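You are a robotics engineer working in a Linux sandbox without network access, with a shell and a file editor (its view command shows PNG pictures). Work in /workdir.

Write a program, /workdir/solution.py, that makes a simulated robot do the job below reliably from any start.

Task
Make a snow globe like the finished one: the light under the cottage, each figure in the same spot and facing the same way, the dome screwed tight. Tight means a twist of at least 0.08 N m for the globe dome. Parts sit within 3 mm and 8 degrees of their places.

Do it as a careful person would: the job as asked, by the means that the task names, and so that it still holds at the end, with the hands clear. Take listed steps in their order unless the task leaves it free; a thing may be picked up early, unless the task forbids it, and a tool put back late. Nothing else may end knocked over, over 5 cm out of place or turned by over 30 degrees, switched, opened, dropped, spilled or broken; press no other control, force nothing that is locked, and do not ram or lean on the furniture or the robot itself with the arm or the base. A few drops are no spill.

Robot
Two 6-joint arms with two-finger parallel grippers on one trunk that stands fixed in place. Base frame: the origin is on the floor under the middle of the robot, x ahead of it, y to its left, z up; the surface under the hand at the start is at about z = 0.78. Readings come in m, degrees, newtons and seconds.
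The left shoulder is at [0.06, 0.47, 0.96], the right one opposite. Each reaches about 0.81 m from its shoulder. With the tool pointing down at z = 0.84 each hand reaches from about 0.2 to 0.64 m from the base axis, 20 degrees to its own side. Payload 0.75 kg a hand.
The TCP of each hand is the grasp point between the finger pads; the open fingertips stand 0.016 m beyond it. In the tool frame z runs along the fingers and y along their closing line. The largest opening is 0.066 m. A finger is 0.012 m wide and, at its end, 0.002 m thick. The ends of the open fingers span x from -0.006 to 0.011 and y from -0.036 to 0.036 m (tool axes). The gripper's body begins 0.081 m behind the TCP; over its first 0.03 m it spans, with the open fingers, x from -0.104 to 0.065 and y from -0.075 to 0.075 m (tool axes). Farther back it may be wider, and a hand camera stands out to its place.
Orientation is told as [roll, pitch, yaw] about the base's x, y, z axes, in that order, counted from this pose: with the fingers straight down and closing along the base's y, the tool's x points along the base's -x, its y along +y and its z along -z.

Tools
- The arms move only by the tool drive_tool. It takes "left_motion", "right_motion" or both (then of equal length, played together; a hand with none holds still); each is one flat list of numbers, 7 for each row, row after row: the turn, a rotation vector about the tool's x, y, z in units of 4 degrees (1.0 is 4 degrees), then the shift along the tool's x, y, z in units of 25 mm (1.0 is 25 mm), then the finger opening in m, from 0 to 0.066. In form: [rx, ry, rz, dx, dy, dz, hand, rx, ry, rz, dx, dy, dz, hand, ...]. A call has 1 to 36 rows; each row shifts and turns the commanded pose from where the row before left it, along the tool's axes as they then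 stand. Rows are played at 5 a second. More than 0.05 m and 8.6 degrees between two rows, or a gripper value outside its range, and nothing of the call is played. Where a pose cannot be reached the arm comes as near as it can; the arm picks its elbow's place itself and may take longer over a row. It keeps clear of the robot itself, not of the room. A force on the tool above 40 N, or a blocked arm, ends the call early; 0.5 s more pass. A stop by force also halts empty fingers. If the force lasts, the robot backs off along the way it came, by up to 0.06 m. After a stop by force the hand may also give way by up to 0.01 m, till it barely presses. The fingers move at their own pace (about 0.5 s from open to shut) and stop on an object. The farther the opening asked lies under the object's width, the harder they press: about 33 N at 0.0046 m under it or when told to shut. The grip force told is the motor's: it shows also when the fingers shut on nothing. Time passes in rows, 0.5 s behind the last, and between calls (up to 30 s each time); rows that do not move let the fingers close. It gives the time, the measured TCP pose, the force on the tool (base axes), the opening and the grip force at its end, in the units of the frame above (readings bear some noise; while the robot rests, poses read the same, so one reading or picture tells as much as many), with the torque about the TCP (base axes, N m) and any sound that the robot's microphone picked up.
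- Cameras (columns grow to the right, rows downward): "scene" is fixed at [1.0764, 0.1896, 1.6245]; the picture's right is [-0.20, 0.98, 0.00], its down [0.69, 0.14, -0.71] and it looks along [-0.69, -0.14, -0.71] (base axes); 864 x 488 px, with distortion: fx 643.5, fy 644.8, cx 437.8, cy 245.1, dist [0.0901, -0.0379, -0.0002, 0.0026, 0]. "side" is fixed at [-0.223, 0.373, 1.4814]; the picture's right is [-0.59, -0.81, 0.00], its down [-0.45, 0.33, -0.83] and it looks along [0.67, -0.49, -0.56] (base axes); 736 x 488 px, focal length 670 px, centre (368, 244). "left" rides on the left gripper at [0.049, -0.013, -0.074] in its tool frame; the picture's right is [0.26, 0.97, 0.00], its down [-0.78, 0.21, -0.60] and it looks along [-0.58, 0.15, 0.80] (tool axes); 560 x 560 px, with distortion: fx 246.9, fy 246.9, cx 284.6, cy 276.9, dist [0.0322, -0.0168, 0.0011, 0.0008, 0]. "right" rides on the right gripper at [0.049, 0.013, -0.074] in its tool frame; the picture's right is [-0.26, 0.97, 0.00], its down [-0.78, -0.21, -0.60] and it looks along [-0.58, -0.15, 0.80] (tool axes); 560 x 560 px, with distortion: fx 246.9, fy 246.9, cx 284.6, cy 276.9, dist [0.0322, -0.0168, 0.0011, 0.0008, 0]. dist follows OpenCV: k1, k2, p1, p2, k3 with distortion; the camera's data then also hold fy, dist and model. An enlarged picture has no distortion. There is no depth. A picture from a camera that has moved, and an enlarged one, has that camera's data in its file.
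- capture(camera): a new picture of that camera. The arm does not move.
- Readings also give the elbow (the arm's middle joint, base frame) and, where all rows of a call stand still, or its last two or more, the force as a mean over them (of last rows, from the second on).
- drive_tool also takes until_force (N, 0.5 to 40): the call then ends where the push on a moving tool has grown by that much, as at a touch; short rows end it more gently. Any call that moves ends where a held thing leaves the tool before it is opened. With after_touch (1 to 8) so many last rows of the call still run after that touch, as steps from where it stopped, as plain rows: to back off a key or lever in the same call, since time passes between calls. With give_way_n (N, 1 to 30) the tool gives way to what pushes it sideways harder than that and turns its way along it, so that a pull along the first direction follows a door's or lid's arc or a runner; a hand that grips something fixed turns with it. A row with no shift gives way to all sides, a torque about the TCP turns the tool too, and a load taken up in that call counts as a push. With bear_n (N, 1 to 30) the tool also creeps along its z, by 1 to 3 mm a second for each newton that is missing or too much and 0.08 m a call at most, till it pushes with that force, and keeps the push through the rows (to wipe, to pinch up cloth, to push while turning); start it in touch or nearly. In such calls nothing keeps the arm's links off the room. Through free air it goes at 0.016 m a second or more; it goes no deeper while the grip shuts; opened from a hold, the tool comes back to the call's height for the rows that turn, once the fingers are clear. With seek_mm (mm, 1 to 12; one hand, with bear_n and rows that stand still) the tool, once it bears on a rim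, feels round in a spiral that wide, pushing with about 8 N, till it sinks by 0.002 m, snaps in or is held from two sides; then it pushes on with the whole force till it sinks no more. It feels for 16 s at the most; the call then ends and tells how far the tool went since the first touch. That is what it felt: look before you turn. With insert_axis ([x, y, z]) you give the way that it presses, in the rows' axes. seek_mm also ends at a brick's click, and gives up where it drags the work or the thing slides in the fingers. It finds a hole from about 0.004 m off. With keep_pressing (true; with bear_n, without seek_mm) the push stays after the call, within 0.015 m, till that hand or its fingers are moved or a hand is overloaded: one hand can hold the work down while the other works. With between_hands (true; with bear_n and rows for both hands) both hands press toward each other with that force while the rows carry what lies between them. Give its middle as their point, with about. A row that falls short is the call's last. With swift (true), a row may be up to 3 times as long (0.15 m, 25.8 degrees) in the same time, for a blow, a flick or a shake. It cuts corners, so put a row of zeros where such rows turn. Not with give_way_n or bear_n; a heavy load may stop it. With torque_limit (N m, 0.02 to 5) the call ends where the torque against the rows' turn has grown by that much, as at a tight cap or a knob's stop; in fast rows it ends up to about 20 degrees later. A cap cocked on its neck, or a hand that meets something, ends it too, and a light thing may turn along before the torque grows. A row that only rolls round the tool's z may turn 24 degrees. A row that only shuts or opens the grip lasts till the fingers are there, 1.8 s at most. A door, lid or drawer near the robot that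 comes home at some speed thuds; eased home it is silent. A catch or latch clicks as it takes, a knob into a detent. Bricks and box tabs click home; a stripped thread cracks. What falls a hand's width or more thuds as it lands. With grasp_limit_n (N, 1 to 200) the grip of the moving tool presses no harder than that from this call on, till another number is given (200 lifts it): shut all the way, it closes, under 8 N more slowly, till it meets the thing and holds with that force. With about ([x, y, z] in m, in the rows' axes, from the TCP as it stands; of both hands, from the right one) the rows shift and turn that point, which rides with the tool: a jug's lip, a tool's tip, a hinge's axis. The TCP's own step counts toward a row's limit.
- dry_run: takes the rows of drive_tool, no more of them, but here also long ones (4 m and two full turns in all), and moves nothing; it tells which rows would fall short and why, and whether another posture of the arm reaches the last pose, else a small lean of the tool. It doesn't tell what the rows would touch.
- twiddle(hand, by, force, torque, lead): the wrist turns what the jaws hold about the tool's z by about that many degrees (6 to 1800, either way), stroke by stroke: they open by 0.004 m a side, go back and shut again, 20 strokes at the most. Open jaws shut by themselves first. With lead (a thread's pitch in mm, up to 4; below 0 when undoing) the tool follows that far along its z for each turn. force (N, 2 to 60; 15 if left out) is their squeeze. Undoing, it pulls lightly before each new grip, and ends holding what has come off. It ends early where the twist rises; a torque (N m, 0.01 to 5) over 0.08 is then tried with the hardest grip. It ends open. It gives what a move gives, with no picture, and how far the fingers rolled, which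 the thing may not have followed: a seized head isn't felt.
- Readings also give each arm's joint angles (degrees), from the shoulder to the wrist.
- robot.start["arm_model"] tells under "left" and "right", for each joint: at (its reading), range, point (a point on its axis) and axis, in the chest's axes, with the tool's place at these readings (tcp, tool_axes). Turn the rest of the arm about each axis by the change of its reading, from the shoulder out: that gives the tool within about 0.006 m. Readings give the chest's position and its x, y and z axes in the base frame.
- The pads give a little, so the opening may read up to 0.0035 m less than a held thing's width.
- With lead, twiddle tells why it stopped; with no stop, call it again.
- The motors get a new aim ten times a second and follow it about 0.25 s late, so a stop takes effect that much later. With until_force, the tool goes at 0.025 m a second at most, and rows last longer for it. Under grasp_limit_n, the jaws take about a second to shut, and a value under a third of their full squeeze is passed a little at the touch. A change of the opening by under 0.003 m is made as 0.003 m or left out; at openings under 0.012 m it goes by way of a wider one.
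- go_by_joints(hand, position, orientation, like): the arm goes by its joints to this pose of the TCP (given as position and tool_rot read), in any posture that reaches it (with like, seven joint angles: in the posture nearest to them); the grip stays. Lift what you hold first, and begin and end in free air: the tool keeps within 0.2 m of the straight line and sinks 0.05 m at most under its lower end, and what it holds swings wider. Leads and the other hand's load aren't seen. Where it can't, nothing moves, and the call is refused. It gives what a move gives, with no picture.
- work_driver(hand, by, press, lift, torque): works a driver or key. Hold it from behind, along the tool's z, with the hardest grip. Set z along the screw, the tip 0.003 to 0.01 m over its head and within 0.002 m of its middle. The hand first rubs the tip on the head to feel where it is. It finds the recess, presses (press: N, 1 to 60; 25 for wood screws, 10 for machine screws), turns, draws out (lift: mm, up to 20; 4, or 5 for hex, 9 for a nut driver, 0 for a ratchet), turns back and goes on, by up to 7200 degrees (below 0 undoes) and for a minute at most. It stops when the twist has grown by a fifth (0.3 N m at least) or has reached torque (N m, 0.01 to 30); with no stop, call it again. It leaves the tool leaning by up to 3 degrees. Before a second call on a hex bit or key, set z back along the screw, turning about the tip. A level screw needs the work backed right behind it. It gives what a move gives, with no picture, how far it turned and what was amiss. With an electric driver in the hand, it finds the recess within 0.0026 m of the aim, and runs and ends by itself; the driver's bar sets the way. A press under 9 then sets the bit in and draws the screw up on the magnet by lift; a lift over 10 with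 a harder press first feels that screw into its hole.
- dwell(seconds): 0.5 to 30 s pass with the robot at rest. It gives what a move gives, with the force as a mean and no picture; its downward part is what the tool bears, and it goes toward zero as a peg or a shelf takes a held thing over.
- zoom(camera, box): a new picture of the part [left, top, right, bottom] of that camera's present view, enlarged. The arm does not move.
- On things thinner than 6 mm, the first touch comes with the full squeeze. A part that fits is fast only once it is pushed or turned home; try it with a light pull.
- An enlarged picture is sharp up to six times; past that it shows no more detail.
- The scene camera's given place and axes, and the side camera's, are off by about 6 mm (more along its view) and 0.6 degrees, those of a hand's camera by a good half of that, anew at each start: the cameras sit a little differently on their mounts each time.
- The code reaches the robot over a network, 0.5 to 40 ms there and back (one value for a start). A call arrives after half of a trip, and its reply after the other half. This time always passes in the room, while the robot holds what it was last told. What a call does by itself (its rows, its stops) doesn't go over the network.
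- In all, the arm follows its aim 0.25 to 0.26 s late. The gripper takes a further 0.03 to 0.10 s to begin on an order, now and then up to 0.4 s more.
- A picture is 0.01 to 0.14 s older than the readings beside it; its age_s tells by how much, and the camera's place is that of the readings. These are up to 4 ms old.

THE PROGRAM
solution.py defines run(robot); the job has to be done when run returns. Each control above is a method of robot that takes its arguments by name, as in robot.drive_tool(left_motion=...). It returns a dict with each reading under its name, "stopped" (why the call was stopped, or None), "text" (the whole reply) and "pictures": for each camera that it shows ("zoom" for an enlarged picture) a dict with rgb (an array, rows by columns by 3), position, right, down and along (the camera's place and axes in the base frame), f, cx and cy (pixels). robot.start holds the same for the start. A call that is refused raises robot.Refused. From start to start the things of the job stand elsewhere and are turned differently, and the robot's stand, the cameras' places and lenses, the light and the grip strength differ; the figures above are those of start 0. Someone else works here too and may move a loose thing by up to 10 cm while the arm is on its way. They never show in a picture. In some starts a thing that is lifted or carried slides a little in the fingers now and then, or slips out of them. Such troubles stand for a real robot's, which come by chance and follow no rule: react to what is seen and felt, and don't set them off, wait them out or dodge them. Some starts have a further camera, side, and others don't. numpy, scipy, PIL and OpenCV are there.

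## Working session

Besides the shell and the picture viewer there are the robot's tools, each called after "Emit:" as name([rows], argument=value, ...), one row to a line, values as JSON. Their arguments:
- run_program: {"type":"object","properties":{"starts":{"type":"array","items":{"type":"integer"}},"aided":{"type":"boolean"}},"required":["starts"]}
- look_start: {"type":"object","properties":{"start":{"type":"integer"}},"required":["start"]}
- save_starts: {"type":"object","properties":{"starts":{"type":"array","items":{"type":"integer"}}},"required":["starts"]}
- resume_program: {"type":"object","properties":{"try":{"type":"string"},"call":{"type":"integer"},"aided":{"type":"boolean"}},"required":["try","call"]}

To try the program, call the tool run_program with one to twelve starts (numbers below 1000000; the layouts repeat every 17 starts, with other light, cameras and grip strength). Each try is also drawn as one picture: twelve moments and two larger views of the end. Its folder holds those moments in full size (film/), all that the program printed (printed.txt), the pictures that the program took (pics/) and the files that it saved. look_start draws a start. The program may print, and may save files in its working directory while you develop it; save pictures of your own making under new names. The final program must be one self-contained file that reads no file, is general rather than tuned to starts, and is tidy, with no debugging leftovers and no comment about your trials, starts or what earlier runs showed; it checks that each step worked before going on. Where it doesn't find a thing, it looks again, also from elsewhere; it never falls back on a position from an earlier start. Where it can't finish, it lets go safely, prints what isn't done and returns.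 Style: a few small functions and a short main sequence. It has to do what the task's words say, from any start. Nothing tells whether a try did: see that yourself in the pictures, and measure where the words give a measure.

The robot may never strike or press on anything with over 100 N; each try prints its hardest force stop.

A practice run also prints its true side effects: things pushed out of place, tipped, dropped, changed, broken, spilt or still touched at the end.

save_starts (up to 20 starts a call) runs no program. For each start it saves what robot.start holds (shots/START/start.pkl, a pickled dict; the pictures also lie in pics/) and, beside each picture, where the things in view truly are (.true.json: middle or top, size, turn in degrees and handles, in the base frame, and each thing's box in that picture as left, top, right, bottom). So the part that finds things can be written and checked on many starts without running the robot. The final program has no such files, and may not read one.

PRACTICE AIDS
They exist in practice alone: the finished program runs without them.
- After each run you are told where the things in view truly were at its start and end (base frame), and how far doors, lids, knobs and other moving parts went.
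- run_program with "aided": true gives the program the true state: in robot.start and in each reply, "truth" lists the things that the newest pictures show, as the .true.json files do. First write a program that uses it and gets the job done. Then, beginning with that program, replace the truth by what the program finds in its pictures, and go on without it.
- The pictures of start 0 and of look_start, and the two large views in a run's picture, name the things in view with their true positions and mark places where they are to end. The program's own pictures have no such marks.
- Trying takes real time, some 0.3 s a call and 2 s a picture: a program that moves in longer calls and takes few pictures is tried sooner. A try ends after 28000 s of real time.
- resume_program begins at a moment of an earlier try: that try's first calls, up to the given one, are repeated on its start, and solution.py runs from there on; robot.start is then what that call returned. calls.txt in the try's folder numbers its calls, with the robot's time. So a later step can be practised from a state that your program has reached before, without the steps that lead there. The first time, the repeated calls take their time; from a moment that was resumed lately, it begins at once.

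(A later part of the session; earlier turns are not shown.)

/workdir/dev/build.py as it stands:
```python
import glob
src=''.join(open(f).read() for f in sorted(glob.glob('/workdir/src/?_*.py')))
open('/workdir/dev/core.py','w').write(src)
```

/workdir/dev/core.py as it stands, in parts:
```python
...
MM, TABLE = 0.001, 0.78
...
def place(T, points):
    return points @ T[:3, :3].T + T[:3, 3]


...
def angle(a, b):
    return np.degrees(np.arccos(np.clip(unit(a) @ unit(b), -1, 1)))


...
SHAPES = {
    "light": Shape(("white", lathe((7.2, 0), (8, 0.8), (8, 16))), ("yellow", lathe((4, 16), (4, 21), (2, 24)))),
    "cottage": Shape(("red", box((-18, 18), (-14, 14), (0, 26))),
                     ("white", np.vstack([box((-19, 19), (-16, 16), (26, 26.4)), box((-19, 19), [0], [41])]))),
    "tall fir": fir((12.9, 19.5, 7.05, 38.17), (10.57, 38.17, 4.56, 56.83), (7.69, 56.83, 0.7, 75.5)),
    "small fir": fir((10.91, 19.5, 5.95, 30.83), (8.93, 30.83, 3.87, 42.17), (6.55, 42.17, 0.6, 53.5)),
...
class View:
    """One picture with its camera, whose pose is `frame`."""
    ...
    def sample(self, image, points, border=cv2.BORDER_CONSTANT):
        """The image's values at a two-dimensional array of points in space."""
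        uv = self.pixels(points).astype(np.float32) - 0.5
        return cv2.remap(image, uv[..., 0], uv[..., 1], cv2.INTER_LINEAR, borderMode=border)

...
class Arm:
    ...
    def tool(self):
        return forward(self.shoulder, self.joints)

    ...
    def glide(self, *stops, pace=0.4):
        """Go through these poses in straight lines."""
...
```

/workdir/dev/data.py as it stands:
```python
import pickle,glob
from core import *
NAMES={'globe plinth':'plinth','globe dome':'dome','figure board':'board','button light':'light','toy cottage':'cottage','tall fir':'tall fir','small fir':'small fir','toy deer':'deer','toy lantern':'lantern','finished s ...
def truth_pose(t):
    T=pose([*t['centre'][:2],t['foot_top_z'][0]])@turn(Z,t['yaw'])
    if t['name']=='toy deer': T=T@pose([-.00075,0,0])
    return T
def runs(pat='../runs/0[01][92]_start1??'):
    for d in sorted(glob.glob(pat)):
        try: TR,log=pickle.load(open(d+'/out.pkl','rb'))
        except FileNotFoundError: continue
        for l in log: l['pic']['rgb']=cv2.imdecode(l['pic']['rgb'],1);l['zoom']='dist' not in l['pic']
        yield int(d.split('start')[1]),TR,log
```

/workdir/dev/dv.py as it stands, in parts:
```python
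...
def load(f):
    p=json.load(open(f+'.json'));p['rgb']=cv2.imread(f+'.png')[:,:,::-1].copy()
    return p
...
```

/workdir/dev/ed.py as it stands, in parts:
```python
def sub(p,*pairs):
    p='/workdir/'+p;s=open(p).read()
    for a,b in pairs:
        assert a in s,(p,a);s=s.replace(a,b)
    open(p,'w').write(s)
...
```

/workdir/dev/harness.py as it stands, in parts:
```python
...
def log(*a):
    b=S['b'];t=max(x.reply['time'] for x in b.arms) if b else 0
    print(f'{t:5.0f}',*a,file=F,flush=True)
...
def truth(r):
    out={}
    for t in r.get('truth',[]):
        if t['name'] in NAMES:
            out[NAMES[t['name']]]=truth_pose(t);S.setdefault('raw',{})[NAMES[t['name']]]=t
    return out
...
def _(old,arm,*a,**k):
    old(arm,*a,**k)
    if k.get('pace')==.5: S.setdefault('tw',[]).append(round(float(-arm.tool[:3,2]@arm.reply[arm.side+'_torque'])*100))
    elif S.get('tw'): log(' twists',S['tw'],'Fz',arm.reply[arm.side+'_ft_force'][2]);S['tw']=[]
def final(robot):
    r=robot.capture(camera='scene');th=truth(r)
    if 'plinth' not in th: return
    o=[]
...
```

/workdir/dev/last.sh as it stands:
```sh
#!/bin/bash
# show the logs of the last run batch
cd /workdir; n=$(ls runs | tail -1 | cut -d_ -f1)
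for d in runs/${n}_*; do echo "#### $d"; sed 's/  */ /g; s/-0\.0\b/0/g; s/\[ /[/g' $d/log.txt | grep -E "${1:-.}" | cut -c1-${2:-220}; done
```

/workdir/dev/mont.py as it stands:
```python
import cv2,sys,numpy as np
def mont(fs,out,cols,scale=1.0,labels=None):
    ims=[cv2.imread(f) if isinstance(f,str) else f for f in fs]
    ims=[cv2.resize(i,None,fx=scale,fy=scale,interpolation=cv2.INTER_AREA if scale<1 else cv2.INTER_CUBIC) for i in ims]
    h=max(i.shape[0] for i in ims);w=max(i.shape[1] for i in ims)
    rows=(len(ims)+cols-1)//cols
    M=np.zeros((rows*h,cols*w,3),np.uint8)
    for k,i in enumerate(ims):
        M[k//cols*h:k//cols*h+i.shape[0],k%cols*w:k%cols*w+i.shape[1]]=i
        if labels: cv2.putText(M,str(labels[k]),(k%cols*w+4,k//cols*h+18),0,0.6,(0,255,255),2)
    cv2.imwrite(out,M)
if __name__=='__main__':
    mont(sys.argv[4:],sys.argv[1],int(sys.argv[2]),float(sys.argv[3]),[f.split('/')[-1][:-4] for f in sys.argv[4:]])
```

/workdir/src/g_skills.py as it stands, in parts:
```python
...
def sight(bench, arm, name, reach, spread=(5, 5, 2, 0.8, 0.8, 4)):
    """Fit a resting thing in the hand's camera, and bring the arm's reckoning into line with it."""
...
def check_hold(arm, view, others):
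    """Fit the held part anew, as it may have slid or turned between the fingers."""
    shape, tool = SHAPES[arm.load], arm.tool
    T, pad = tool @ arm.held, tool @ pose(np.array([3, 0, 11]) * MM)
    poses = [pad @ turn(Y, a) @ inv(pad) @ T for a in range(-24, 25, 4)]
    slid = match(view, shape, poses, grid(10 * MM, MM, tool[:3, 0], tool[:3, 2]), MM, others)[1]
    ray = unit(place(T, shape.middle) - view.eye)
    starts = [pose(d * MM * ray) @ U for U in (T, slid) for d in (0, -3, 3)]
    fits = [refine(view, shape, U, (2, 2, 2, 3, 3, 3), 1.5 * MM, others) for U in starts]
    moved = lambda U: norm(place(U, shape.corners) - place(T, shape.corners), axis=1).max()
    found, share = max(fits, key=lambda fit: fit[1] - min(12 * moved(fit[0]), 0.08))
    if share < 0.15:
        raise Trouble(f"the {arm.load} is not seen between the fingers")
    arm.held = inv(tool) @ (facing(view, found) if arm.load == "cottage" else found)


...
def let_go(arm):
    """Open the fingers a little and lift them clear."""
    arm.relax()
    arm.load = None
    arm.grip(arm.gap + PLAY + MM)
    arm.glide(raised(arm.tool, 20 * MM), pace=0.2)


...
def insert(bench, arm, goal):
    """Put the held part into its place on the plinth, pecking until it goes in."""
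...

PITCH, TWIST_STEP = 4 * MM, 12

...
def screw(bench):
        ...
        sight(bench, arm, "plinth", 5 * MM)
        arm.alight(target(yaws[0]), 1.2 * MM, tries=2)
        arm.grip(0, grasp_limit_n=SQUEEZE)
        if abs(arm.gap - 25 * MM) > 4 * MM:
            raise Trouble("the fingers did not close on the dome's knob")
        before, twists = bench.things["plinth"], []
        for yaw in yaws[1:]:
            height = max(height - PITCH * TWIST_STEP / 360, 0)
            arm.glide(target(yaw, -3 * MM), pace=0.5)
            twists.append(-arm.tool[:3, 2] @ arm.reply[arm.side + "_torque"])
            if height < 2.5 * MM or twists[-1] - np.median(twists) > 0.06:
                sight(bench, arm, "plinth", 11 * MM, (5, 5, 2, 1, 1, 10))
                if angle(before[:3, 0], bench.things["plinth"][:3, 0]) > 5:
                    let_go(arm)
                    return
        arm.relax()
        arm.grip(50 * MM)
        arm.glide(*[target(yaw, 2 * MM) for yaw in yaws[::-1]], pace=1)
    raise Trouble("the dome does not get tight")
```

```bash
cd /workdir/dev; cat > /tmp/e.py <<'EOF'
from ed import *
sub('src/g_skills.py',
 ("key=lambda fit: fit[1] - min(12 * moved(fit[0]), 0.08))","key=lambda fit: fit[1] - min(20 * moved(fit[0]), 0.12))"),
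 ("""            arm.glide(target(yaw, -3 * MM), pace=0.5)
            twists.append(-arm.tool[:3, 2] @ arm.reply[arm.side + "_torque"])
            if height < 2.5 * MM or twists[-1] - np.median(twists) > 0.06:
                sight(bench, arm, "plinth", 11 * MM, (5, 5, 2, 1, 1, 10))
                if angle(before[:3, 0], bench.things["plinth"][:3, 0]) > 5:
                    let_go(arm)
                    return
""","""            arm.glide(target(yaw, -PRESS), pace=0.5)
            twists.append(-arm.tool[:3, 2] @ arm.reply[arm.side + "_torque"])
            if twists[-1] > 0.25:
                let_go(arm)
                return
"""),("PITCH, TWIST_STEP = 4 * MM, 12","PITCH, TWIST_STEP, PRESS = 4 * MM, 12, 9 * MM"))
sub('dev/harness.py',("""    if k.get('pace')==.5: S.setdefault('tw',[]).append(round(float(-arm.tool[:3,2]@arm.reply[arm.side+'_torque'])*100))
    elif S.get('tw'): log(' twists',S['tw'],'Fz',arm.reply[arm.side+'_ft_force'][2]);S['tw']=[]""",
"""    if k.get('pace')==.5:
        r=arm.reply;truth(r);d,p=(S.get('raw',{}).get(n,dict(yaw=0,centre=[0,0,0],tilt=0)) for n in('dome','plinth'));tw=round(float(-arm.tool[:3,2]@r[arm.side+'_torque'])*100)
        S.setdefault('tw',[]).append(tw)
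        log('  step',tw,'F',np.array(r[arm.side+'_ft_force']),'lag',(arm.aim-arm.read),'z',round((arm.tool[2,3]-TABLE)/MM,1),'dome',d['yaw'],d['centre'][2],'pl',p['yaw'],p['tilt'],p['centre'])
    elif S.get('tw'): log(' twists',S['tw'],'Fz',arm.reply[arm.side+'_ft_force'][2]);S['tw']=[]"""))
EOF
PYTHONPATH=. python3 /tmp/e.py; cd ..; python3 dev/build.py; cat > dev/full.py <<'EOF'
import sys
sys.path.insert(0,'/workdir/dev')
import harness
run=harness.run
EOF
cp dev/full.py solution.py; cat dev/ed.py
```

```text
def sub(p,*pairs):
    p='/workdir/'+p;s=open(p).read()
    for a,b in pairs:
        assert a in s,(p,a);s=s.replace(a,b)
    open(p,'w').write(s)
def cut(p,a,b,new):
    p='/workdir/'+p;s=open(p).read();i=s.index(a);j=s.index(b,i) if b else len(s)
    open(p,'w').write(s[:i]+new+s[j:])
```

Emit:
run_program(starts=[103,104], aided=true)

```text
start 103: the program crashed; ended at 802 s after 412 calls; force stops 0; side effects: none; picture: runs/027_start103/film.png
truly, at the start (base frame, m): globe plinth middle [0.428, -0.128, 0.798], turned -92.0 degrees; button light middle [0.292, -0.185, 0.792], turned 123.0 degrees; toy cottage middle [0.356, -0.009, 0.816], turned 164.0 degrees; tall fir middle [0.482, -0.025, 0.818], turned -92.0 degrees; small fir middle [0.419, 0.087, 0.807], turned -104.0 degrees; toy deer middle [0.282, 0.046, 0.81], turned -91.0 degrees; toy lantern middle [0.353, 0.1, 0.819], turned -91.0 degrees; globe dome middle [0.396, -0.314, 0.85], turned -113.0 degrees; figure board middle [0.317, 0.045, 0.788], turned -91.0 degrees; clear wrapper middle [0.587, -0.028, 0.785], its own corners [[0.553, -0.024, 0.78], [0.561, -0.049, 0.78], [0.62, -0.025, 0.78], [0.615, -0.011, 0.781]], 72% lying open; paste spatula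 middle [0.676, -0.106, 0.787], turned -147.0 degrees; fine paintbrush middle [0.65, -0.05, 0.783], turned 23.0 degrees; small sorting dish middle [0.625, -0.29, 0.793], turned -90.0 degrees; soft dusting brush middle [0.524, -0.41, 0.785], turned -87.0 degrees; finished snow globe middle [0.367, -0.495, 0.863], turned -106.0 degrees; flat paintbrush middle [0.559, -0.4, 0.785], turned -82.0 degrees
truly, at the end (base frame, m): globe plinth middle [0.43, -0.124, 0.798], turned -110.0 degrees; button light middle [0.451, -0.131, 0.817], turned -155.0 degrees; toy cottage middle [0.45, -0.131, 0.832], turned -110.0 degrees; tall fir middle [0.449, -0.093, 0.844], turned 105.0 degrees; small fir middle [0.425, -0.16, 0.833], turned -50.0 degrees; toy deer middle [0.408, -0.102, 0.83], turned -110.0 degrees; toy lantern middle [0.394, -0.134, 0.839], turned -117.0 degrees; globe dome middle [0.43, -0.124, 0.879], turned 58.0 degrees; clear wrapper middle [0.587, -0.028, 0.785], its own corners [[0.553, -0.024, 0.78], [0.561, -0.049, 0.78], [0.62, -0.025, 0.78], [0.615, -0.011, 0.781]], 72% lying open; paste spatula middle [0.676, -0.106, 0.787], turned -147.0 degrees; figure board middle [0.316, 0.045, 0.788], turned -92.0 degrees; fine paintbrush middle [0.65, -0.05, 0.783], turned 23.0 degrees; small sorting dish middle [0.625, -0.29, 0.793], turned -90.0 degrees; flat paintbrush middle [0.559, -0.4, 0.785], turned -82.0 degrees; soft dusting brush middle [0.524, -0.41, 0.785], turned -87.0 degrees; snow paint jar lid middle [0.73, -0.3, 0.838], turned -130.0 degrees
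Traceback (most recent call last):
  File "/workdir/dev/harness.py", line 154, in run
    try: (main or core.run)(Counting(robot))
         ~~~~~~~~~~~~~~~~~~^^^^^^^^^^^^^^^^^
  File "/workdir/dev/core.py", line 1149, in run
    screw(bench)
    ~~~~~^^^^^^^
  File "/workdir/dev/harness.py", line 22, in <lambda>
    old=getattr(obj,name);setattr(obj,name,lambda *a,**k:fn(old,*a,**k))
                                                         ~~^^^^^^^^^^^^
  File "/workdir/dev/harness.py", line 136, in _
    def _(old,bench,*a): checkpoint(bench,'screw');return old(bench,*a)
                                                          ~~~^^^^^^^^^^
  File "/workdir/dev/core.py", line 1087, in screw
    sight(bench, arm, "plinth", 5 * MM)
    ~~~~~^^^^^^^^^^^^^^^^^^^^^^^^^^^^^^
  File "/workdir/dev/harness.py", line 22, in <lambda>
    old=getattr(obj,name);setattr(obj,name,lambda *a,**k:fn(old,*a,**k))
                                                         ~~^^^^^^^^^^^^
  File "/workdir/dev/harness.py", line 38, in _
    try: return old(bench,arm,name,reach,*a)
                ~~~^^^^^^^^^^^^^^^^^^^^^^^^^
  File "/workdir/dev/core.py", line 900, in sight
    raise Trouble(f"the {name} is not where it was")
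core.Trouble: the plinth is not where it was

start 104: the program ran to its end; ended at 310 s after 248 calls; force stops 0; side effects: globe light on the floor; picture: runs/027_start104/film.png
truly, at the start (base frame, m): globe plinth middle [0.489, -0.247, 0.798], turned -112.0 degrees; button light middle [0.468, 0.052, 0.792], turned -102.0 degrees; toy cottage middle [0.355, 0.048, 0.8], turned 28.0 degrees; tall fir middle [0.364, -0.167, 0.818], turned -7.0 degrees; small fir middle [0.39, -0.402, 0.807], turned 33.0 degrees; toy deer middle [0.415, -0.051, 0.81], turned -90.0 degrees; toy lantern middle [0.485, 0.005, 0.819], turned -90.0 degrees; globe dome middle [0.511, -0.416, 0.85], turned -90.0 degrees; figure board middle [0.45, -0.05, 0.788], turned -90.0 degrees; finished snow globe middle [0.454, -0.564, 0.863], turned -91.0 degrees; soft dusting brush middle [0.624, -0.51, 0.785], turned -87.0 degrees; clear wrapper middle [0.687, -0.128, 0.785], its own corners [[0.653, -0.124, 0.78], [0.661, -0.148, 0.78], [0.72, -0.125, 0.78], [0.715, -0.111, 0.781]], 72% lying open; fox card middle [0.679, 0.177, 0.781], turned -48.0 degrees; flat paintbrush middle [0.659, -0.5, 0.785], turned -82.0 degrees; small sorting dish middle [0.725, -0.39, 0.793], turned -90.0 degrees
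truly, at the end (base frame, m): globe plinth middle [0.489, -0.247, 0.798], turned -112.0 degrees; button light middle [0.237, 0.022, 0.008], turned 38.0 degrees; toy cottage middle [0.355, 0.048, 0.8], turned 28.0 degrees; tall fir middle [0.364, -0.167, 0.818], turned -7.0 degrees; small fir middle [0.39, -0.402, 0.807], turned 33.0 degrees; toy deer middle [0.415, -0.051, 0.81], turned -90.0 degrees; toy lantern middle [0.485, 0.005, 0.819], turned -90.0 degrees; globe dome middle [0.511, -0.416, 0.85], turned -90.0 degrees; finished snow globe middle [0.454, -0.564, 0.863], turned -91.0 degrees; soft dusting brush middle [0.624, -0.51, 0.785], turned -87.0 degrees; flat paintbrush middle [0.659, -0.5, 0.785], turned -82.0 degrees
the light is nowhere to be seen
the light is nowhere to be seen
the light is nowhere to be seen
the light is nowhere to be seen
the light is nowhere to be seen
the light is nowhere to be seen
```

```bash
cd /workdir; dev/last.sh 'SURVEY|==|PRINT|SEAT|twists|FINAL|screw|Error|Trouble|!!' 200
```

```text
#### runs/027_start103
 9 SURVEY v10 sam 51 0.395,-0.512,1 y4 | pli 67 0.453,-0.134,1 y-91 | dom 70 0.423,-0.325,1 | boa 82 0.336,0.043,1 y89 | cot 94 0.379,-0.013,16 y165 | tal 91 0.507,-0.029,0 | sma 78 0.441,0.084,0 | la
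 9 == light right lean [10.0 10.0] w 0.016 from [0.315, -0.194, 0.78] to seat 0.0s
 92 v20 SEAT light 0.68 [-0.7 0.9 -0.2] tilt 0.6 yaw -0.1
 100 == cottage right lean [11.0 10.0] w 0.038 from [0.379, -0.013, 0.796] to seat 0.1s
 172 v29 SEAT cottage 0.70 [0.0 0.1 -1.1] tilt 1.3 yaw -0.9
 182 == deer right lean [9.0 10.0] w 0.008 from [0.302, 0.043, 0.786] to seat 0.1s
 237 v37 SEAT deer 0.76 [0 -0.5 0.5] tilt 0.5 yaw -0.5
 244 == small fir left lean [11.0 10.0] w 0.0218 from [0.441, 0.084, 0.78] to [0.28, -0.1, 0.78] 1.1s
 301 SURVEY v42 sma 85 0.275,-0.109,0
 301 == small fir right lean [11.0 10.0] w 0.0218 from [0.275, -0.109, 0.78] to seat 0.1s
 486 v63 SEAT small fir 0.85 [-0.4 0 -0.1] tilt 0.2 yaw 0.3
 495 SURVEY v64 dom 69 0.425,-0.339,1
 495 == lantern right lean [20.0 20.0] w 0.014 from [0.374, 0.097, 0.786] to seat 0.1s
 589 v75 SEAT lantern 0.90 [0.0 0.2 -0.5] tilt 0.5 yaw -0.7
 596 == tall fir right lean [10.0 10.0] w 0.0258 from [0.507, -0.029, 0.78] to seat 0.0s
 650 v83 SEAT tall fir 0.56 [-0.1 -0.3 0.5] tilt 0.2 yaw 0.1
 658 == dome right lean [11.0 10.0] w 0.0262 from [0.425, -0.339, 0.781] to seat 0.1s
 720 CP 371 screw
 796 twists [5, 7, 6, 4, 7, 3, 1, 7, 6, 7, 1, 6, 10, -1, 7, 5, 5, 8, 2, 7, 5, 6, 0, 3, 8] Fz -5.1
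 screw(bench)
 def _(old,bench,*a): checkpoint(bench,'screw');return old(bench,*a)
 File "/workdir/dev/core.py", line 1087, in screw
 raise Trouble(f"the {name} is not where it was")
core.Trouble: the plinth is not where it was
#### runs/027_start104
 8 SURVEY v10 sam 55 0.460,-0.572,1 y-10 | pli 67 0.492,-0.253,0 y-112 | dom 72 0.516,-0.423,0 | boa 95 0.451,-0.054,0 y90 | cot 99 0.353,0.044,0 y29 | tal 90 0.364,-0.173,0 | sma 58 0.393,-0.410,0 | 
 8 == light left lean [20.0 20.0] w 0.016 from [0.468, 0.049, 0.78] to [0.28, -0.05, 0.78] 2.0s
 85 !! heard: thud, thud
 131 SURVEY v21 sma 58 0.393,-0.410,0 | lan 75 0.485,0.001,6 | lig MISS32 | lig MISS41 | lig MISS26 | lig MISS14 | lig MISS21
 131 PRINT the light is nowhere to be seen
 167 SURVEY v28 sma 58 0.393,-0.410,0 | lan 75 0.485,0.001,6 | lig MISS26 | lig MISS40 | lig MISS33 | lig MISS16 | lig MISS23
 167 PRINT the light is nowhere to be seen
 203 SURVEY v35 sma 58 0.393,-0.410,0 | lan 75 0.485,0.001,6 | lig MISS29 | lig MISS37 | lig MISS39 | lig MISS13 | lig MISS23
 203 PRINT the light is nowhere to be seen
 239 SURVEY v42 sma 58 0.393,-0.410,0 | lan 75 0.485,0.001,6 | lig MISS30 | lig MISS32 | lig MISS36 | lig MISS16 | lig MISS22
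 239 PRINT the light is nowhere to be seen
 275 SURVEY v49 sma 58 0.393,-0.410,0 | lan 75 0.485,0.001,6 | lig MISS29 | lig MISS39 | lig MISS27 | lig MISS14 | lig MISS23
 275 PRINT the light is nowhere to be seen
 310 SURVEY v56 sma 58 0.393,-0.410,0 | lan 75 0.485,0.001,6 | lig MISS31 | lig MISS40 | lig MISS38 | lig MISS15 | lig MISS24
 310 PRINT the light is nowhere to be seen
 310 FINAL lig BAD [-155.0 -356.4 -809.0] yaw 150 tilt 90 cot BAD [-223.3 -256.8 -32.5] yaw 140 tilt 0 dee BAD [-140.8 -114.0 -20.0] yaw 22 tilt 0 sma BAD [144.8 -41.7 -26.2] yaw 145 tilt 0 lan BAD [-
```

```bash
cd /workdir; sed 's/  */ /g; s/-0\.0\b/0/g; s/\[ /[/g' runs/027_start103/log.txt | grep -A45 'screw$' | head -42 | cut -c1-200
```

```text
 720 CP 371 screw
 725 v91 plinth 0.39 shift [-1.8 0.9] [0.0 0.0 -0.9 -0.2 -0.5 0.2]
 730 v92 plinth 0.39 shift [-0.4 -0.1] [0.0 0.0 0.5 0.1 0 -0.1]
 737 gap 24.5 F 18.8 miss [-0.5 0.3 -2.5] trim [2.3 2.0 1.4]
 739 step 5 F [-6.6 -4.9 1.1] lag [-0.1 1.3 -0.9 -0.5 -0.4 0.6] z 167.0 dome -13.0 0.882 pl -96.0 0 [0.431, -0.124, 0.798]
 741 step 7 F [-14.7 -11.7 -0.9] lag [-0.1 1.1 -0.7 -0.5 -0.2 0.4] z 166.8 dome -26.0 0.882 pl -97.0 0 [0.433, -0.123, 0.798]
 742 step 6 F [5.2 4.4 8.0] lag [0.2 1.2 0.4 -0.4 0.4 0.5] z 166.7 dome -38.0 0.882 pl -98.0 0 [0.433, -0.123, 0.798]
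 744 step 4 F [-5.6 -4.6 0.9] lag [0.2 1.2 -0.8 -0.5 0.2 0.7] z 166.5 dome -49.0 0.882 pl -100.0 0 [0.433, -0.125, 0.798]
 746 step 7 F [3.2 0.8 5.2] lag [0.3 1.2 -0.9 -0.4 -0.1 0.7] z 165.9 dome -61.0 0.881 pl -100.0 0 [0.433, -0.125, 0.798]
 748 step 3 F [-8.0 -8.7 -0.2] lag [0.2 1.3 -1.0 -0.3 0.5 0.4] z 165.8 dome -74.0 0.881 pl -101.0 0 [0.433, -0.126, 0.798]
 750 step 1 F [-9.1 -8.8 1.1] lag [0.2 1.2 -0.9 -0.4 0.2 0.5] z 165.7 dome -86.0 0.881 pl -100.0 0 [0.432, -0.126, 0.798]
 751 step 7 F [-9.5 -8.8 0.8] lag [0.2 1.2 -0.9 -0.4 -0.4 0.4] z 165.5 dome -98.0 0.881 pl -100.0 0 [0.432, -0.126, 0.798]
 753 step 6 F [-2.3 -3.1 4.6] lag [0.2 1.1 -0.7 -0.4 -0.4 0.6] z 165.6 dome -110.0 0.881 pl -102.0 0 [0.432, -0.125, 0.798]
 755 step 7 F [-0.2 -0.2 4.8] lag [0.2 1.1 -0.6 -0.5 -0.2 0.3] z 165.3 dome -122.0 0.88 pl -103.0 0 [0.433, -0.124, 0.798]
 756 step 1 F [9.4 7.3 9.0] lag [0.2 1.4 0.1 -0.4 0.5 0.6] z 165.8 dome -134.0 0.881 pl -103.0 1 [0.432, -0.124, 0.799]
 758 step 6 F [0.2 -0.5 3.4] lag [0.3 1.4 -1.0 -0.4 0.1 0.6] z 166.0 dome -146.0 0.881 pl -104.0 1 [0.432, -0.125, 0.799]
 760 step 10 F [1.2 0.5 4.2] lag [0.2 1.4 -1.1 -0.5 0.0 0.6] z 165.3 dome -158.0 0.88 pl -104.0 0 [0.432, -0.124, 0.798]
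 762 step -1 F [-13.7 -13.3 0.9] lag [0.3 1.3 -0.9 -0.5 0.2 0.7] z 165.4 dome -170.0 0.88 pl -105.0 1 [0.433, -0.125, 0.798]
 764 step 7 F [-7.0 -7.5 -0.3] lag [0.2 1.1 -0.7 -0.5 -0.2 0.6] z 164.7 dome 178.0 0.88 pl -104.0 0 [0.432, -0.124, 0.798]
 765 step 5 F [11.3 8.7 9.3] lag [0.2 1.4 0 -0.4 0.4 0.5] z 165.0 dome 166.0 0.88 pl -106.0 1 [0.433, -0.125, 0.799]
 767 step 5 F [-4.4 -5.6 1.9] lag [0.2 1.4 -1.1 -0.3 0.3 0.3] z 164.9 dome 154.0 0.88 pl -106.0 1 [0.433, -0.126, 0.799]
 769 step 8 F [-2.1 -3.8 3.6] lag [0.2 1.4 -1.0 -0.4 0.2 0.5] z 164.7 dome 142.0 0.88 pl -108.0 1 [0.432, -0.126, 0.798]
 770 step 2 F [-12.6 -12.0 -0.9] lag [0.2 1.4 -1.1 -0.3 -0.1 0.2] z 164.2 dome 130.0 0.88 pl -106.0 0 [0.432, -0.125, 0.798]
 772 step 7 F [-4.9 -4.8 0.3] lag [0.2 1.3 -1.1 -0.4 0.1 0.5] z 164.2 dome 118.0 0.879 pl -108.0 0 [0.43, -0.125, 0.798]
 774 step 5 F [-6.1 -7.1 3.7] lag [0.2 1.3 -1.0 -0.5 -0.5 0.6] z 164.1 dome 106.0 0.879 pl -109.0 0 [0.43, -0.125, 0.798]
 775 step 6 F [5.8 3.8 10.4] lag [0.1 1.3 -1.1 -0.4 -0.4 0.2] z 163.7 dome 94.0 0.879 pl -109.0 0 [0.43, -0.125, 0.798]
 777 step 0 F [-14.8 -13.3 -0.3] lag [0.1 1.4 -1.1 -0.6 -0.3 0.3] z 163.7 dome 82.0 0.879 pl -110.0 0 [0.43, -0.124, 0.798]
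 779 step 3 F [0.5 0.6 4.2] lag [0.1 1.4 -1.2 -0.5 0.4 0.3] z 163.6 dome 70.0 0.879 pl -110.0 0 [0.43, -0.124, 0.798]
 781 step 8 F [2.8 3.7 6.8] lag [-0.1 1.3 -1.1 -0.6 0.2 0.4] z 163.4 dome 58.0 0.879 pl -110.0 0 [0.43, -0.124, 0.798]
 796 twists [5, 7, 6, 4, 7, 3, 1, 7, 6, 7, 1, 6, 10, -1, 7, 5, 5, 8, 2, 7, 5, 6, 0, 3, 8] Fz -5.1
 802 v93 plinth 0.22 shift [0.0 0.0] [0.6 1.3 3.8 0.0 0.5 -0.1]
 802 Traceback (most recent call last):
 File "/workdir/dev/harness.py", line 154, in run
 try: (main or core.run)(Counting(robot))
 ~~~~~~~~~~~~~~~~~~^^^^^^^^^^^^^^^^^
 File "/workdir/dev/core.py", line 1149, in run
 screw(bench)
 ~~~~~^^^^^^^
 File "/workdir/dev/harness.py", line 22, in <lambda>
 old=getattr(obj,name);setattr(obj,name,lambda *a,**k:fn(old,*a,**k))
 ~~^^^^^^^^^^^^
 File "/workdir/dev/harness.py", line 136, in _
```

```bash
cd /workdir; sed 's/  */ /g; s/-0\.0\b/0/g; s/\[ /[/g' runs/027_start104/log.txt | head -24 | cut -c1-240; ls runs/027_start104/*.jpg | head -22
```

```text
 0 CP 0 survey
 8 SURVEY v10 sam 55 0.460,-0.572,1 y-10 | pli 67 0.492,-0.253,0 y-112 | dom 72 0.516,-0.423,0 | boa 95 0.451,-0.054,0 y90 | cot 99 0.353,0.044,0 y29 | tal 90 0.364,-0.173,0 | sma 58 0.393,-0.410,0 | lan 75 0.485,0.001,6 | dee 76 0.414,-0.0
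 8 == light left lean [20.0 20.0] w 0.016 from [0.468, 0.049, 0.78] to [0.28, -0.05, 0.78] 2.0s
 37 fingers [-2.3 -0.2 -4.1] 0.55 [-1.9 -0.3 -4.9] 0.62 [-2.2 -0.7 -4.4] 0.62 rival 0.48
 37 v11 board 0.93 shift [12.2 -4.0] [0.0 0.0 -0.2 -0.2 -0.2 -1.6]
 37 v12 board 0.94 shift [-0.1 0.2] [0.0 0.0 -0.2 0.1 0.0 0.1]
 37 prepared left cam [2.2 0.3 4.4] off [0.0 -0.1 0.1 -1.4 1.9 -0.3] sh [12.2 -3.8 0.0]
 40 v13 light 0.77 shift [-2.7 1.4] [0.0 0.0 1.1 -0.5 -0.6 -8.3]
 46 v14 light 0.65 shift [-0.3 0.2] [0.0 0.0 -0.3 0 0.1 0.2]
 60 gap 14.4 F 17.7 miss [-0.9 -1.7 1.5] trim [1.4 1.1 -0.8]
 85 !! heard: thud, thud
 87 before letting go TRUE rel [-103.3 -287.0 -26.0] yaw 58 tilt 1 pl [0.489, -0.247] -112.0
 87 after TRUE rel [-155.0 -356.4 -809.0] yaw 150 tilt 90 pl [0.489, -0.247] -112.0
 89 CP 51 survey
 131 SURVEY v21 sma 58 0.393,-0.410,0 | lan 75 0.485,0.001,6 | lig MISS32 | lig MISS41 | lig MISS26 | lig MISS14 | lig MISS21
 131 PRINT the light is nowhere to be seen
 131 CP 85 survey
 167 SURVEY v28 sma 58 0.393,-0.410,0 | lan 75 0.485,0.001,6 | lig MISS26 | lig MISS40 | lig MISS33 | lig MISS16 | lig MISS23
 167 PRINT the light is nowhere to be seen
 167 CP 118 survey
 203 SURVEY v35 sma 58 0.393,-0.410,0 | lan 75 0.485,0.001,6 | lig MISS29 | lig MISS37 | lig MISS39 | lig MISS13 | lig MISS23
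 203 PRINT the light is nowhere to be seen
 203 CP 151 survey
 239 SURVEY v42 sma 58 0.393,-0.410,0 | lan 75 0.485,0.001,6 | lig MISS30 | lig MISS32 | lig MISS36 | lig MISS16 | lig MISS22
runs/027_start104/v001_findsample.jpg
runs/027_start104/v002_findplinth.jpg
runs/027_start104/v003_finddome.jpg
runs/027_start104/v004_findboard.jpg
runs/027_start104/v005_findcottage.jpg
runs/027_start104/v006_findtallfir.jpg
runs/027_start104/v007_findsmallfir.jpg
runs/027_start104/v008_findlantern.jpg
runs/027_start104/v009_finddeer.jpg
runs/027_start104/v010_findlight.jpg
runs/027_start104/v011_board.jpg
runs/027_start104/v012_board.jpg
runs/027_start104/v013_light.jpg
runs/027_start104/v014_light.jpg
runs/027_start104/v015_findsmallfir.jpg
runs/027_start104/v016_findlantern.jpg
runs/027_start104/v017_findlight.jpg
runs/027_start104/v018_findlight.jpg
runs/027_start104/v019_findlight.jpg
runs/027_start104/v020_findlight.jpg
runs/027_start104/v021_findlight.jpg
runs/027_start104/v022_findsmallfir.jpg
```

```bash
cd /workdir; python3 dev/mont.py dev/m1.png 2 1 runs/027_start103/v092_plinth.jpg runs/027_start103/v093_plinth.jpg; python3 -c "
import cv2
a=cv2.imread('runs/027_start104/pics/000_scene.png');print(a.shape)
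import glob
print(sorted(glob.glob('shots/*'))[:50])
"
```

```text
(488, 864, 3)
['shots/0', 'shots/1', 'shots/10', 'shots/1000', 'shots/1001', 'shots/1002', 'shots/1003', 'shots/11', 'shots/12', 'shots/13', 'shots/14', 'shots/15', 'shots/16', 'shots/17', 'shots/18', 'shots/19', 'shots/2', 'shots/20', 'shots/3', 'shots/32', 'shots/33', 'shots/4', 'shots/49', 'shots/5', 'shots/50', 'shots/54321', 'shots/54322', 'shots/54323', 'shots/6', 'shots/7', 'shots/777777', 'shots/777778', 'shots/777779', 'shots/8', 'shots/9', 'shots/900001', 'shots/900002']
```

View /workdir/runs/027_start104/film.png

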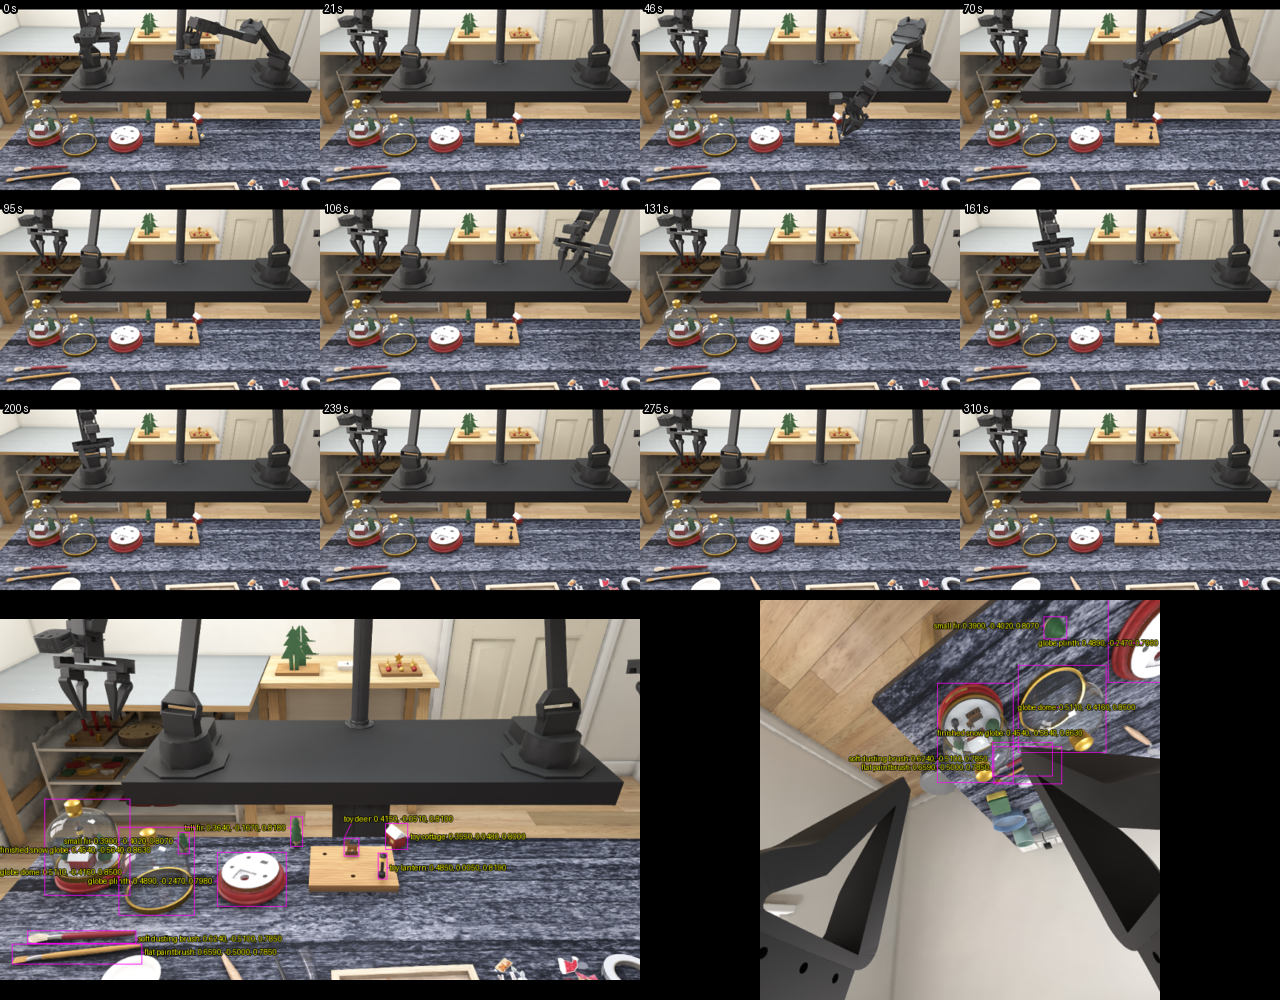

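View /workdir/dev/m1.png

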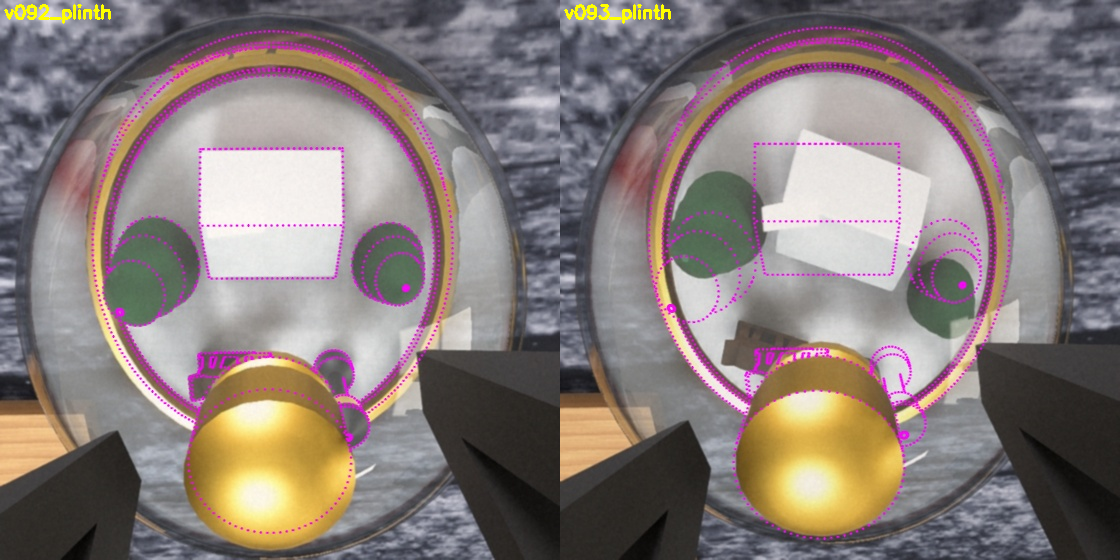

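```bash
cd /workdir/dev; cat data.py; cat t13.py; cat > t19.py <<'EOF'
import json,glob,numpy as np,cv2
from core import *
from data import *
import dv
tiles=[]
for s in range(17):
    ts={}
    for f in glob.glob(f'/workdir/shots/{s}/pics/*.true.json'):
        d=json.load(open(f))
        for t in (d if isinstance(d,list) else d.get('things',d.get('truth'))): ts[t['name']]=t
    job={NAMES[n]:truth_pose(t) for n,t in ts.items() if n in NAMES}
    P=np.vstack([place(T,SHAPES[n].corners) for n,T in job.items()]);lo,hi=P.min(0),P.max(0)
    br=ts.get('flat paintbrush',{}).get('centre')
    near=[(n,t['centre'][:2]) for n,t in ts.items() if n not in NAMES and t['centre'][0]<hi[0]+.06 and t['centre'][2]>.77 and t['centre'][0]>.1]
    print(s,'bbox x %.3f %.3f y %.3f %.3f'%(lo[0],hi[0],lo[1],hi[1]),'brush',br and br[:2],near)
    v=View(dv.load(f'/workdir/shots/{s}/pics/000_scene'))
    A=np.dstack(np.broadcast_arrays(*np.ogrid[0.1:0.75:0.004,-0.75:0.5:0.004],TABLE))
    im=v.sample(v.rgb,A)[...,::-1].astype(np.uint8).copy()
    c=lambda p:(int((p[1]+.75)/.004),int((p[0]-.1)/.004))
    cv2.rectangle(im,c(lo),c(hi),(0,255,0),1);cv2.putText(im,str(s),(3,15),0,.5,(0,255,255),1);tiles.append(im)
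tiles+=[0*tiles[0]]*3
cv2.imwrite('m1.png',np.vstack([np.hstack(tiles[k:k+4]) for k in range(0,20,4)]))
EOF
python3 t19.py
```

```text
import pickle,glob
from core import *
NAMES={'globe plinth':'plinth','globe dome':'dome','figure board':'board','button light':'light','toy cottage':'cottage','tall fir':'tall fir','small fir':'small fir','toy deer':'deer','toy lantern':'lantern','finished snow globe':'sample'}
def truth_pose(t):
    T=pose([*t['centre'][:2],t['foot_top_z'][0]])@turn(Z,t['yaw'])
    if t['name']=='toy deer': T=T@pose([-.00075,0,0])
    return T
def runs(pat='../runs/0[01][92]_start1??'):
    for d in sorted(glob.glob(pat)):
        try: TR,log=pickle.load(open(d+'/out.pkl','rb'))
        except FileNotFoundError: continue
        for l in log: l['pic']['rgb']=cv2.imdecode(l['pic']['rgb'],1);l['zoom']='dist' not in l['pic']
        yield int(d.split('start')[1]),TR,log
import sys,time,types,json,glob,pickle
from core import *
from data import *
np.set_printoptions(precision=2,suppress=True,linewidth=170)
def layout(k):
    th={}
    for f in glob.glob(f'../shots/{k}/pics/*.true.json'):
        j=json.load(open(f));j=j if isinstance(j,list) else j.get('things',j)
        for t in j:
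            if t['name'] in NAMES:
                T=truth_pose(t)
                if t['tilt']>60: T=resting(NAMES[t['name']],np.array(t['centre'][:2]),t['foot_top_z'][0],(137.4,0),t['yaw'])
                th[NAMES[t['name']]]=T
    return th
if __name__=='__main__':
  arms=[types.SimpleNamespace(side=s,shoulder=np.array([.06,y,1.0])) for s,y in(('L',.47),('R',-.47))]
  st=pickle.load(open('../shots/0/start.pkl','rb'))
  for a,s in zip(arms,('left','right')): a.shoulder=Arm(types.SimpleNamespace(start=st),s).shoulder
  for k in map(int,sys.argv[1:]):
    th=layout(k);out=[];t0=time.time()
    th.setdefault('sample',th['dome']@pose()) if False else None
    b=Bench.__new__(Bench);b.things=th;b.shapes=SHAPES;b.seated=[]
    if 'sample' not in th: th['sample']=pose(th['dome'][:3,3]-[0,.175,0])
    if len(th)<10: print(k,'missing',set(SHAPES)-set(th));continue
    for name in ('light','cottage','deer','small fir','lantern','tall fir','dome'):
        s=name+':'
        for step in range(5):
            try: m=plan(arms,b.room(name),name,th[name],th['plinth']@pose(np.array(SEATS[name])*MM))
            except Trouble: s+='FAIL';break
            l=[np.degrees(np.arctan2(-T[2,0],-T[2,2])) for T in(m.start@m.grasp,m.goal@m.grasp)]
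            s+=f'{m.arm.side}{l[0]:.0f}'+(f'>{l[1]:.0f}' if abs(l[0]-l[1])>2 else '')+('*' if m.width!=GRIPS[name][0][1]*MM else '')+' ';th[name]=m.goal
            if m.final: break
        out.append(s)
    b.arms=arms;th.pop('dome');a,g,y=stroke(b,.0065);out.append(f'screw {a.side} lean {angle(g[:3,2],-Z):.0f} sweep {12*len(y)-12}')
    print(k,round(time.time()-t0,1),*out)
0 bbox x 0.330 0.571 y -0.563 0.205 brush [0.609, -0.4] [('soft dusting brush', [0.574, -0.41]), ('flat paintbrush', [0.609, -0.4]), ('fox card', [0.629, 0.277])]
1 bbox x 0.253 0.495 y -0.561 0.132 brush [0.559, -0.4] [('soft dusting brush', [0.524, -0.41])]
2 bbox x 0.331 0.571 y -0.630 0.071 brush None []
3 bbox x 0.261 0.494 y -0.569 0.264 brush [0.559, -0.4] [('soft dusting brush', [0.524, -0.41])]
4 bbox x 0.274 0.524 y -0.420 0.171 brush None [('fox card', [0.579, 0.227]), ('soft dusting brush', [0.524, -0.46])]
5 bbox x 0.302 0.543 y -0.499 0.216 brush [0.609, -0.35] [('soft dusting brush', [0.574, -0.36])]
6 bbox x 0.209 0.559 y -0.510 0.187 brush None [('clear wrapper', [0.587, 0.022])]
7 bbox x 0.287 0.491 y -0.368 0.265 brush None []
8 bbox x 0.356 0.628 y -0.497 0.204 brush [0.659, -0.35] [('soft dusting brush', [0.624, -0.36]), ('flat paintbrush', [0.659, -0.35]), ('clear wrapper', [0.687, 0.022])]
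9 bbox x 0.310 0.526 y -0.523 0.264 brush [0.609, -0.35] [('soft dusting brush', [0.574, -0.36])]
10 bbox x 0.241 0.480 y -0.449 0.159 brush None []
11 bbox x 0.245 0.510 y -0.273 0.283 brush None []
12 bbox x 0.234 0.526 y -0.488 0.197 brush [0.559, -0.35] [('soft dusting brush', [0.524, -0.36]), ('flat paintbrush', [0.559, -0.35])]
13 bbox x 0.271 0.510 y -0.377 0.179 brush None []
14 bbox x 0.261 0.481 y -0.380 0.151 brush None []
15 bbox x 0.253 0.476 y -0.563 0.245 brush None []
16 bbox x 0.252 0.513 y -0.287 0.288 brush None []
```

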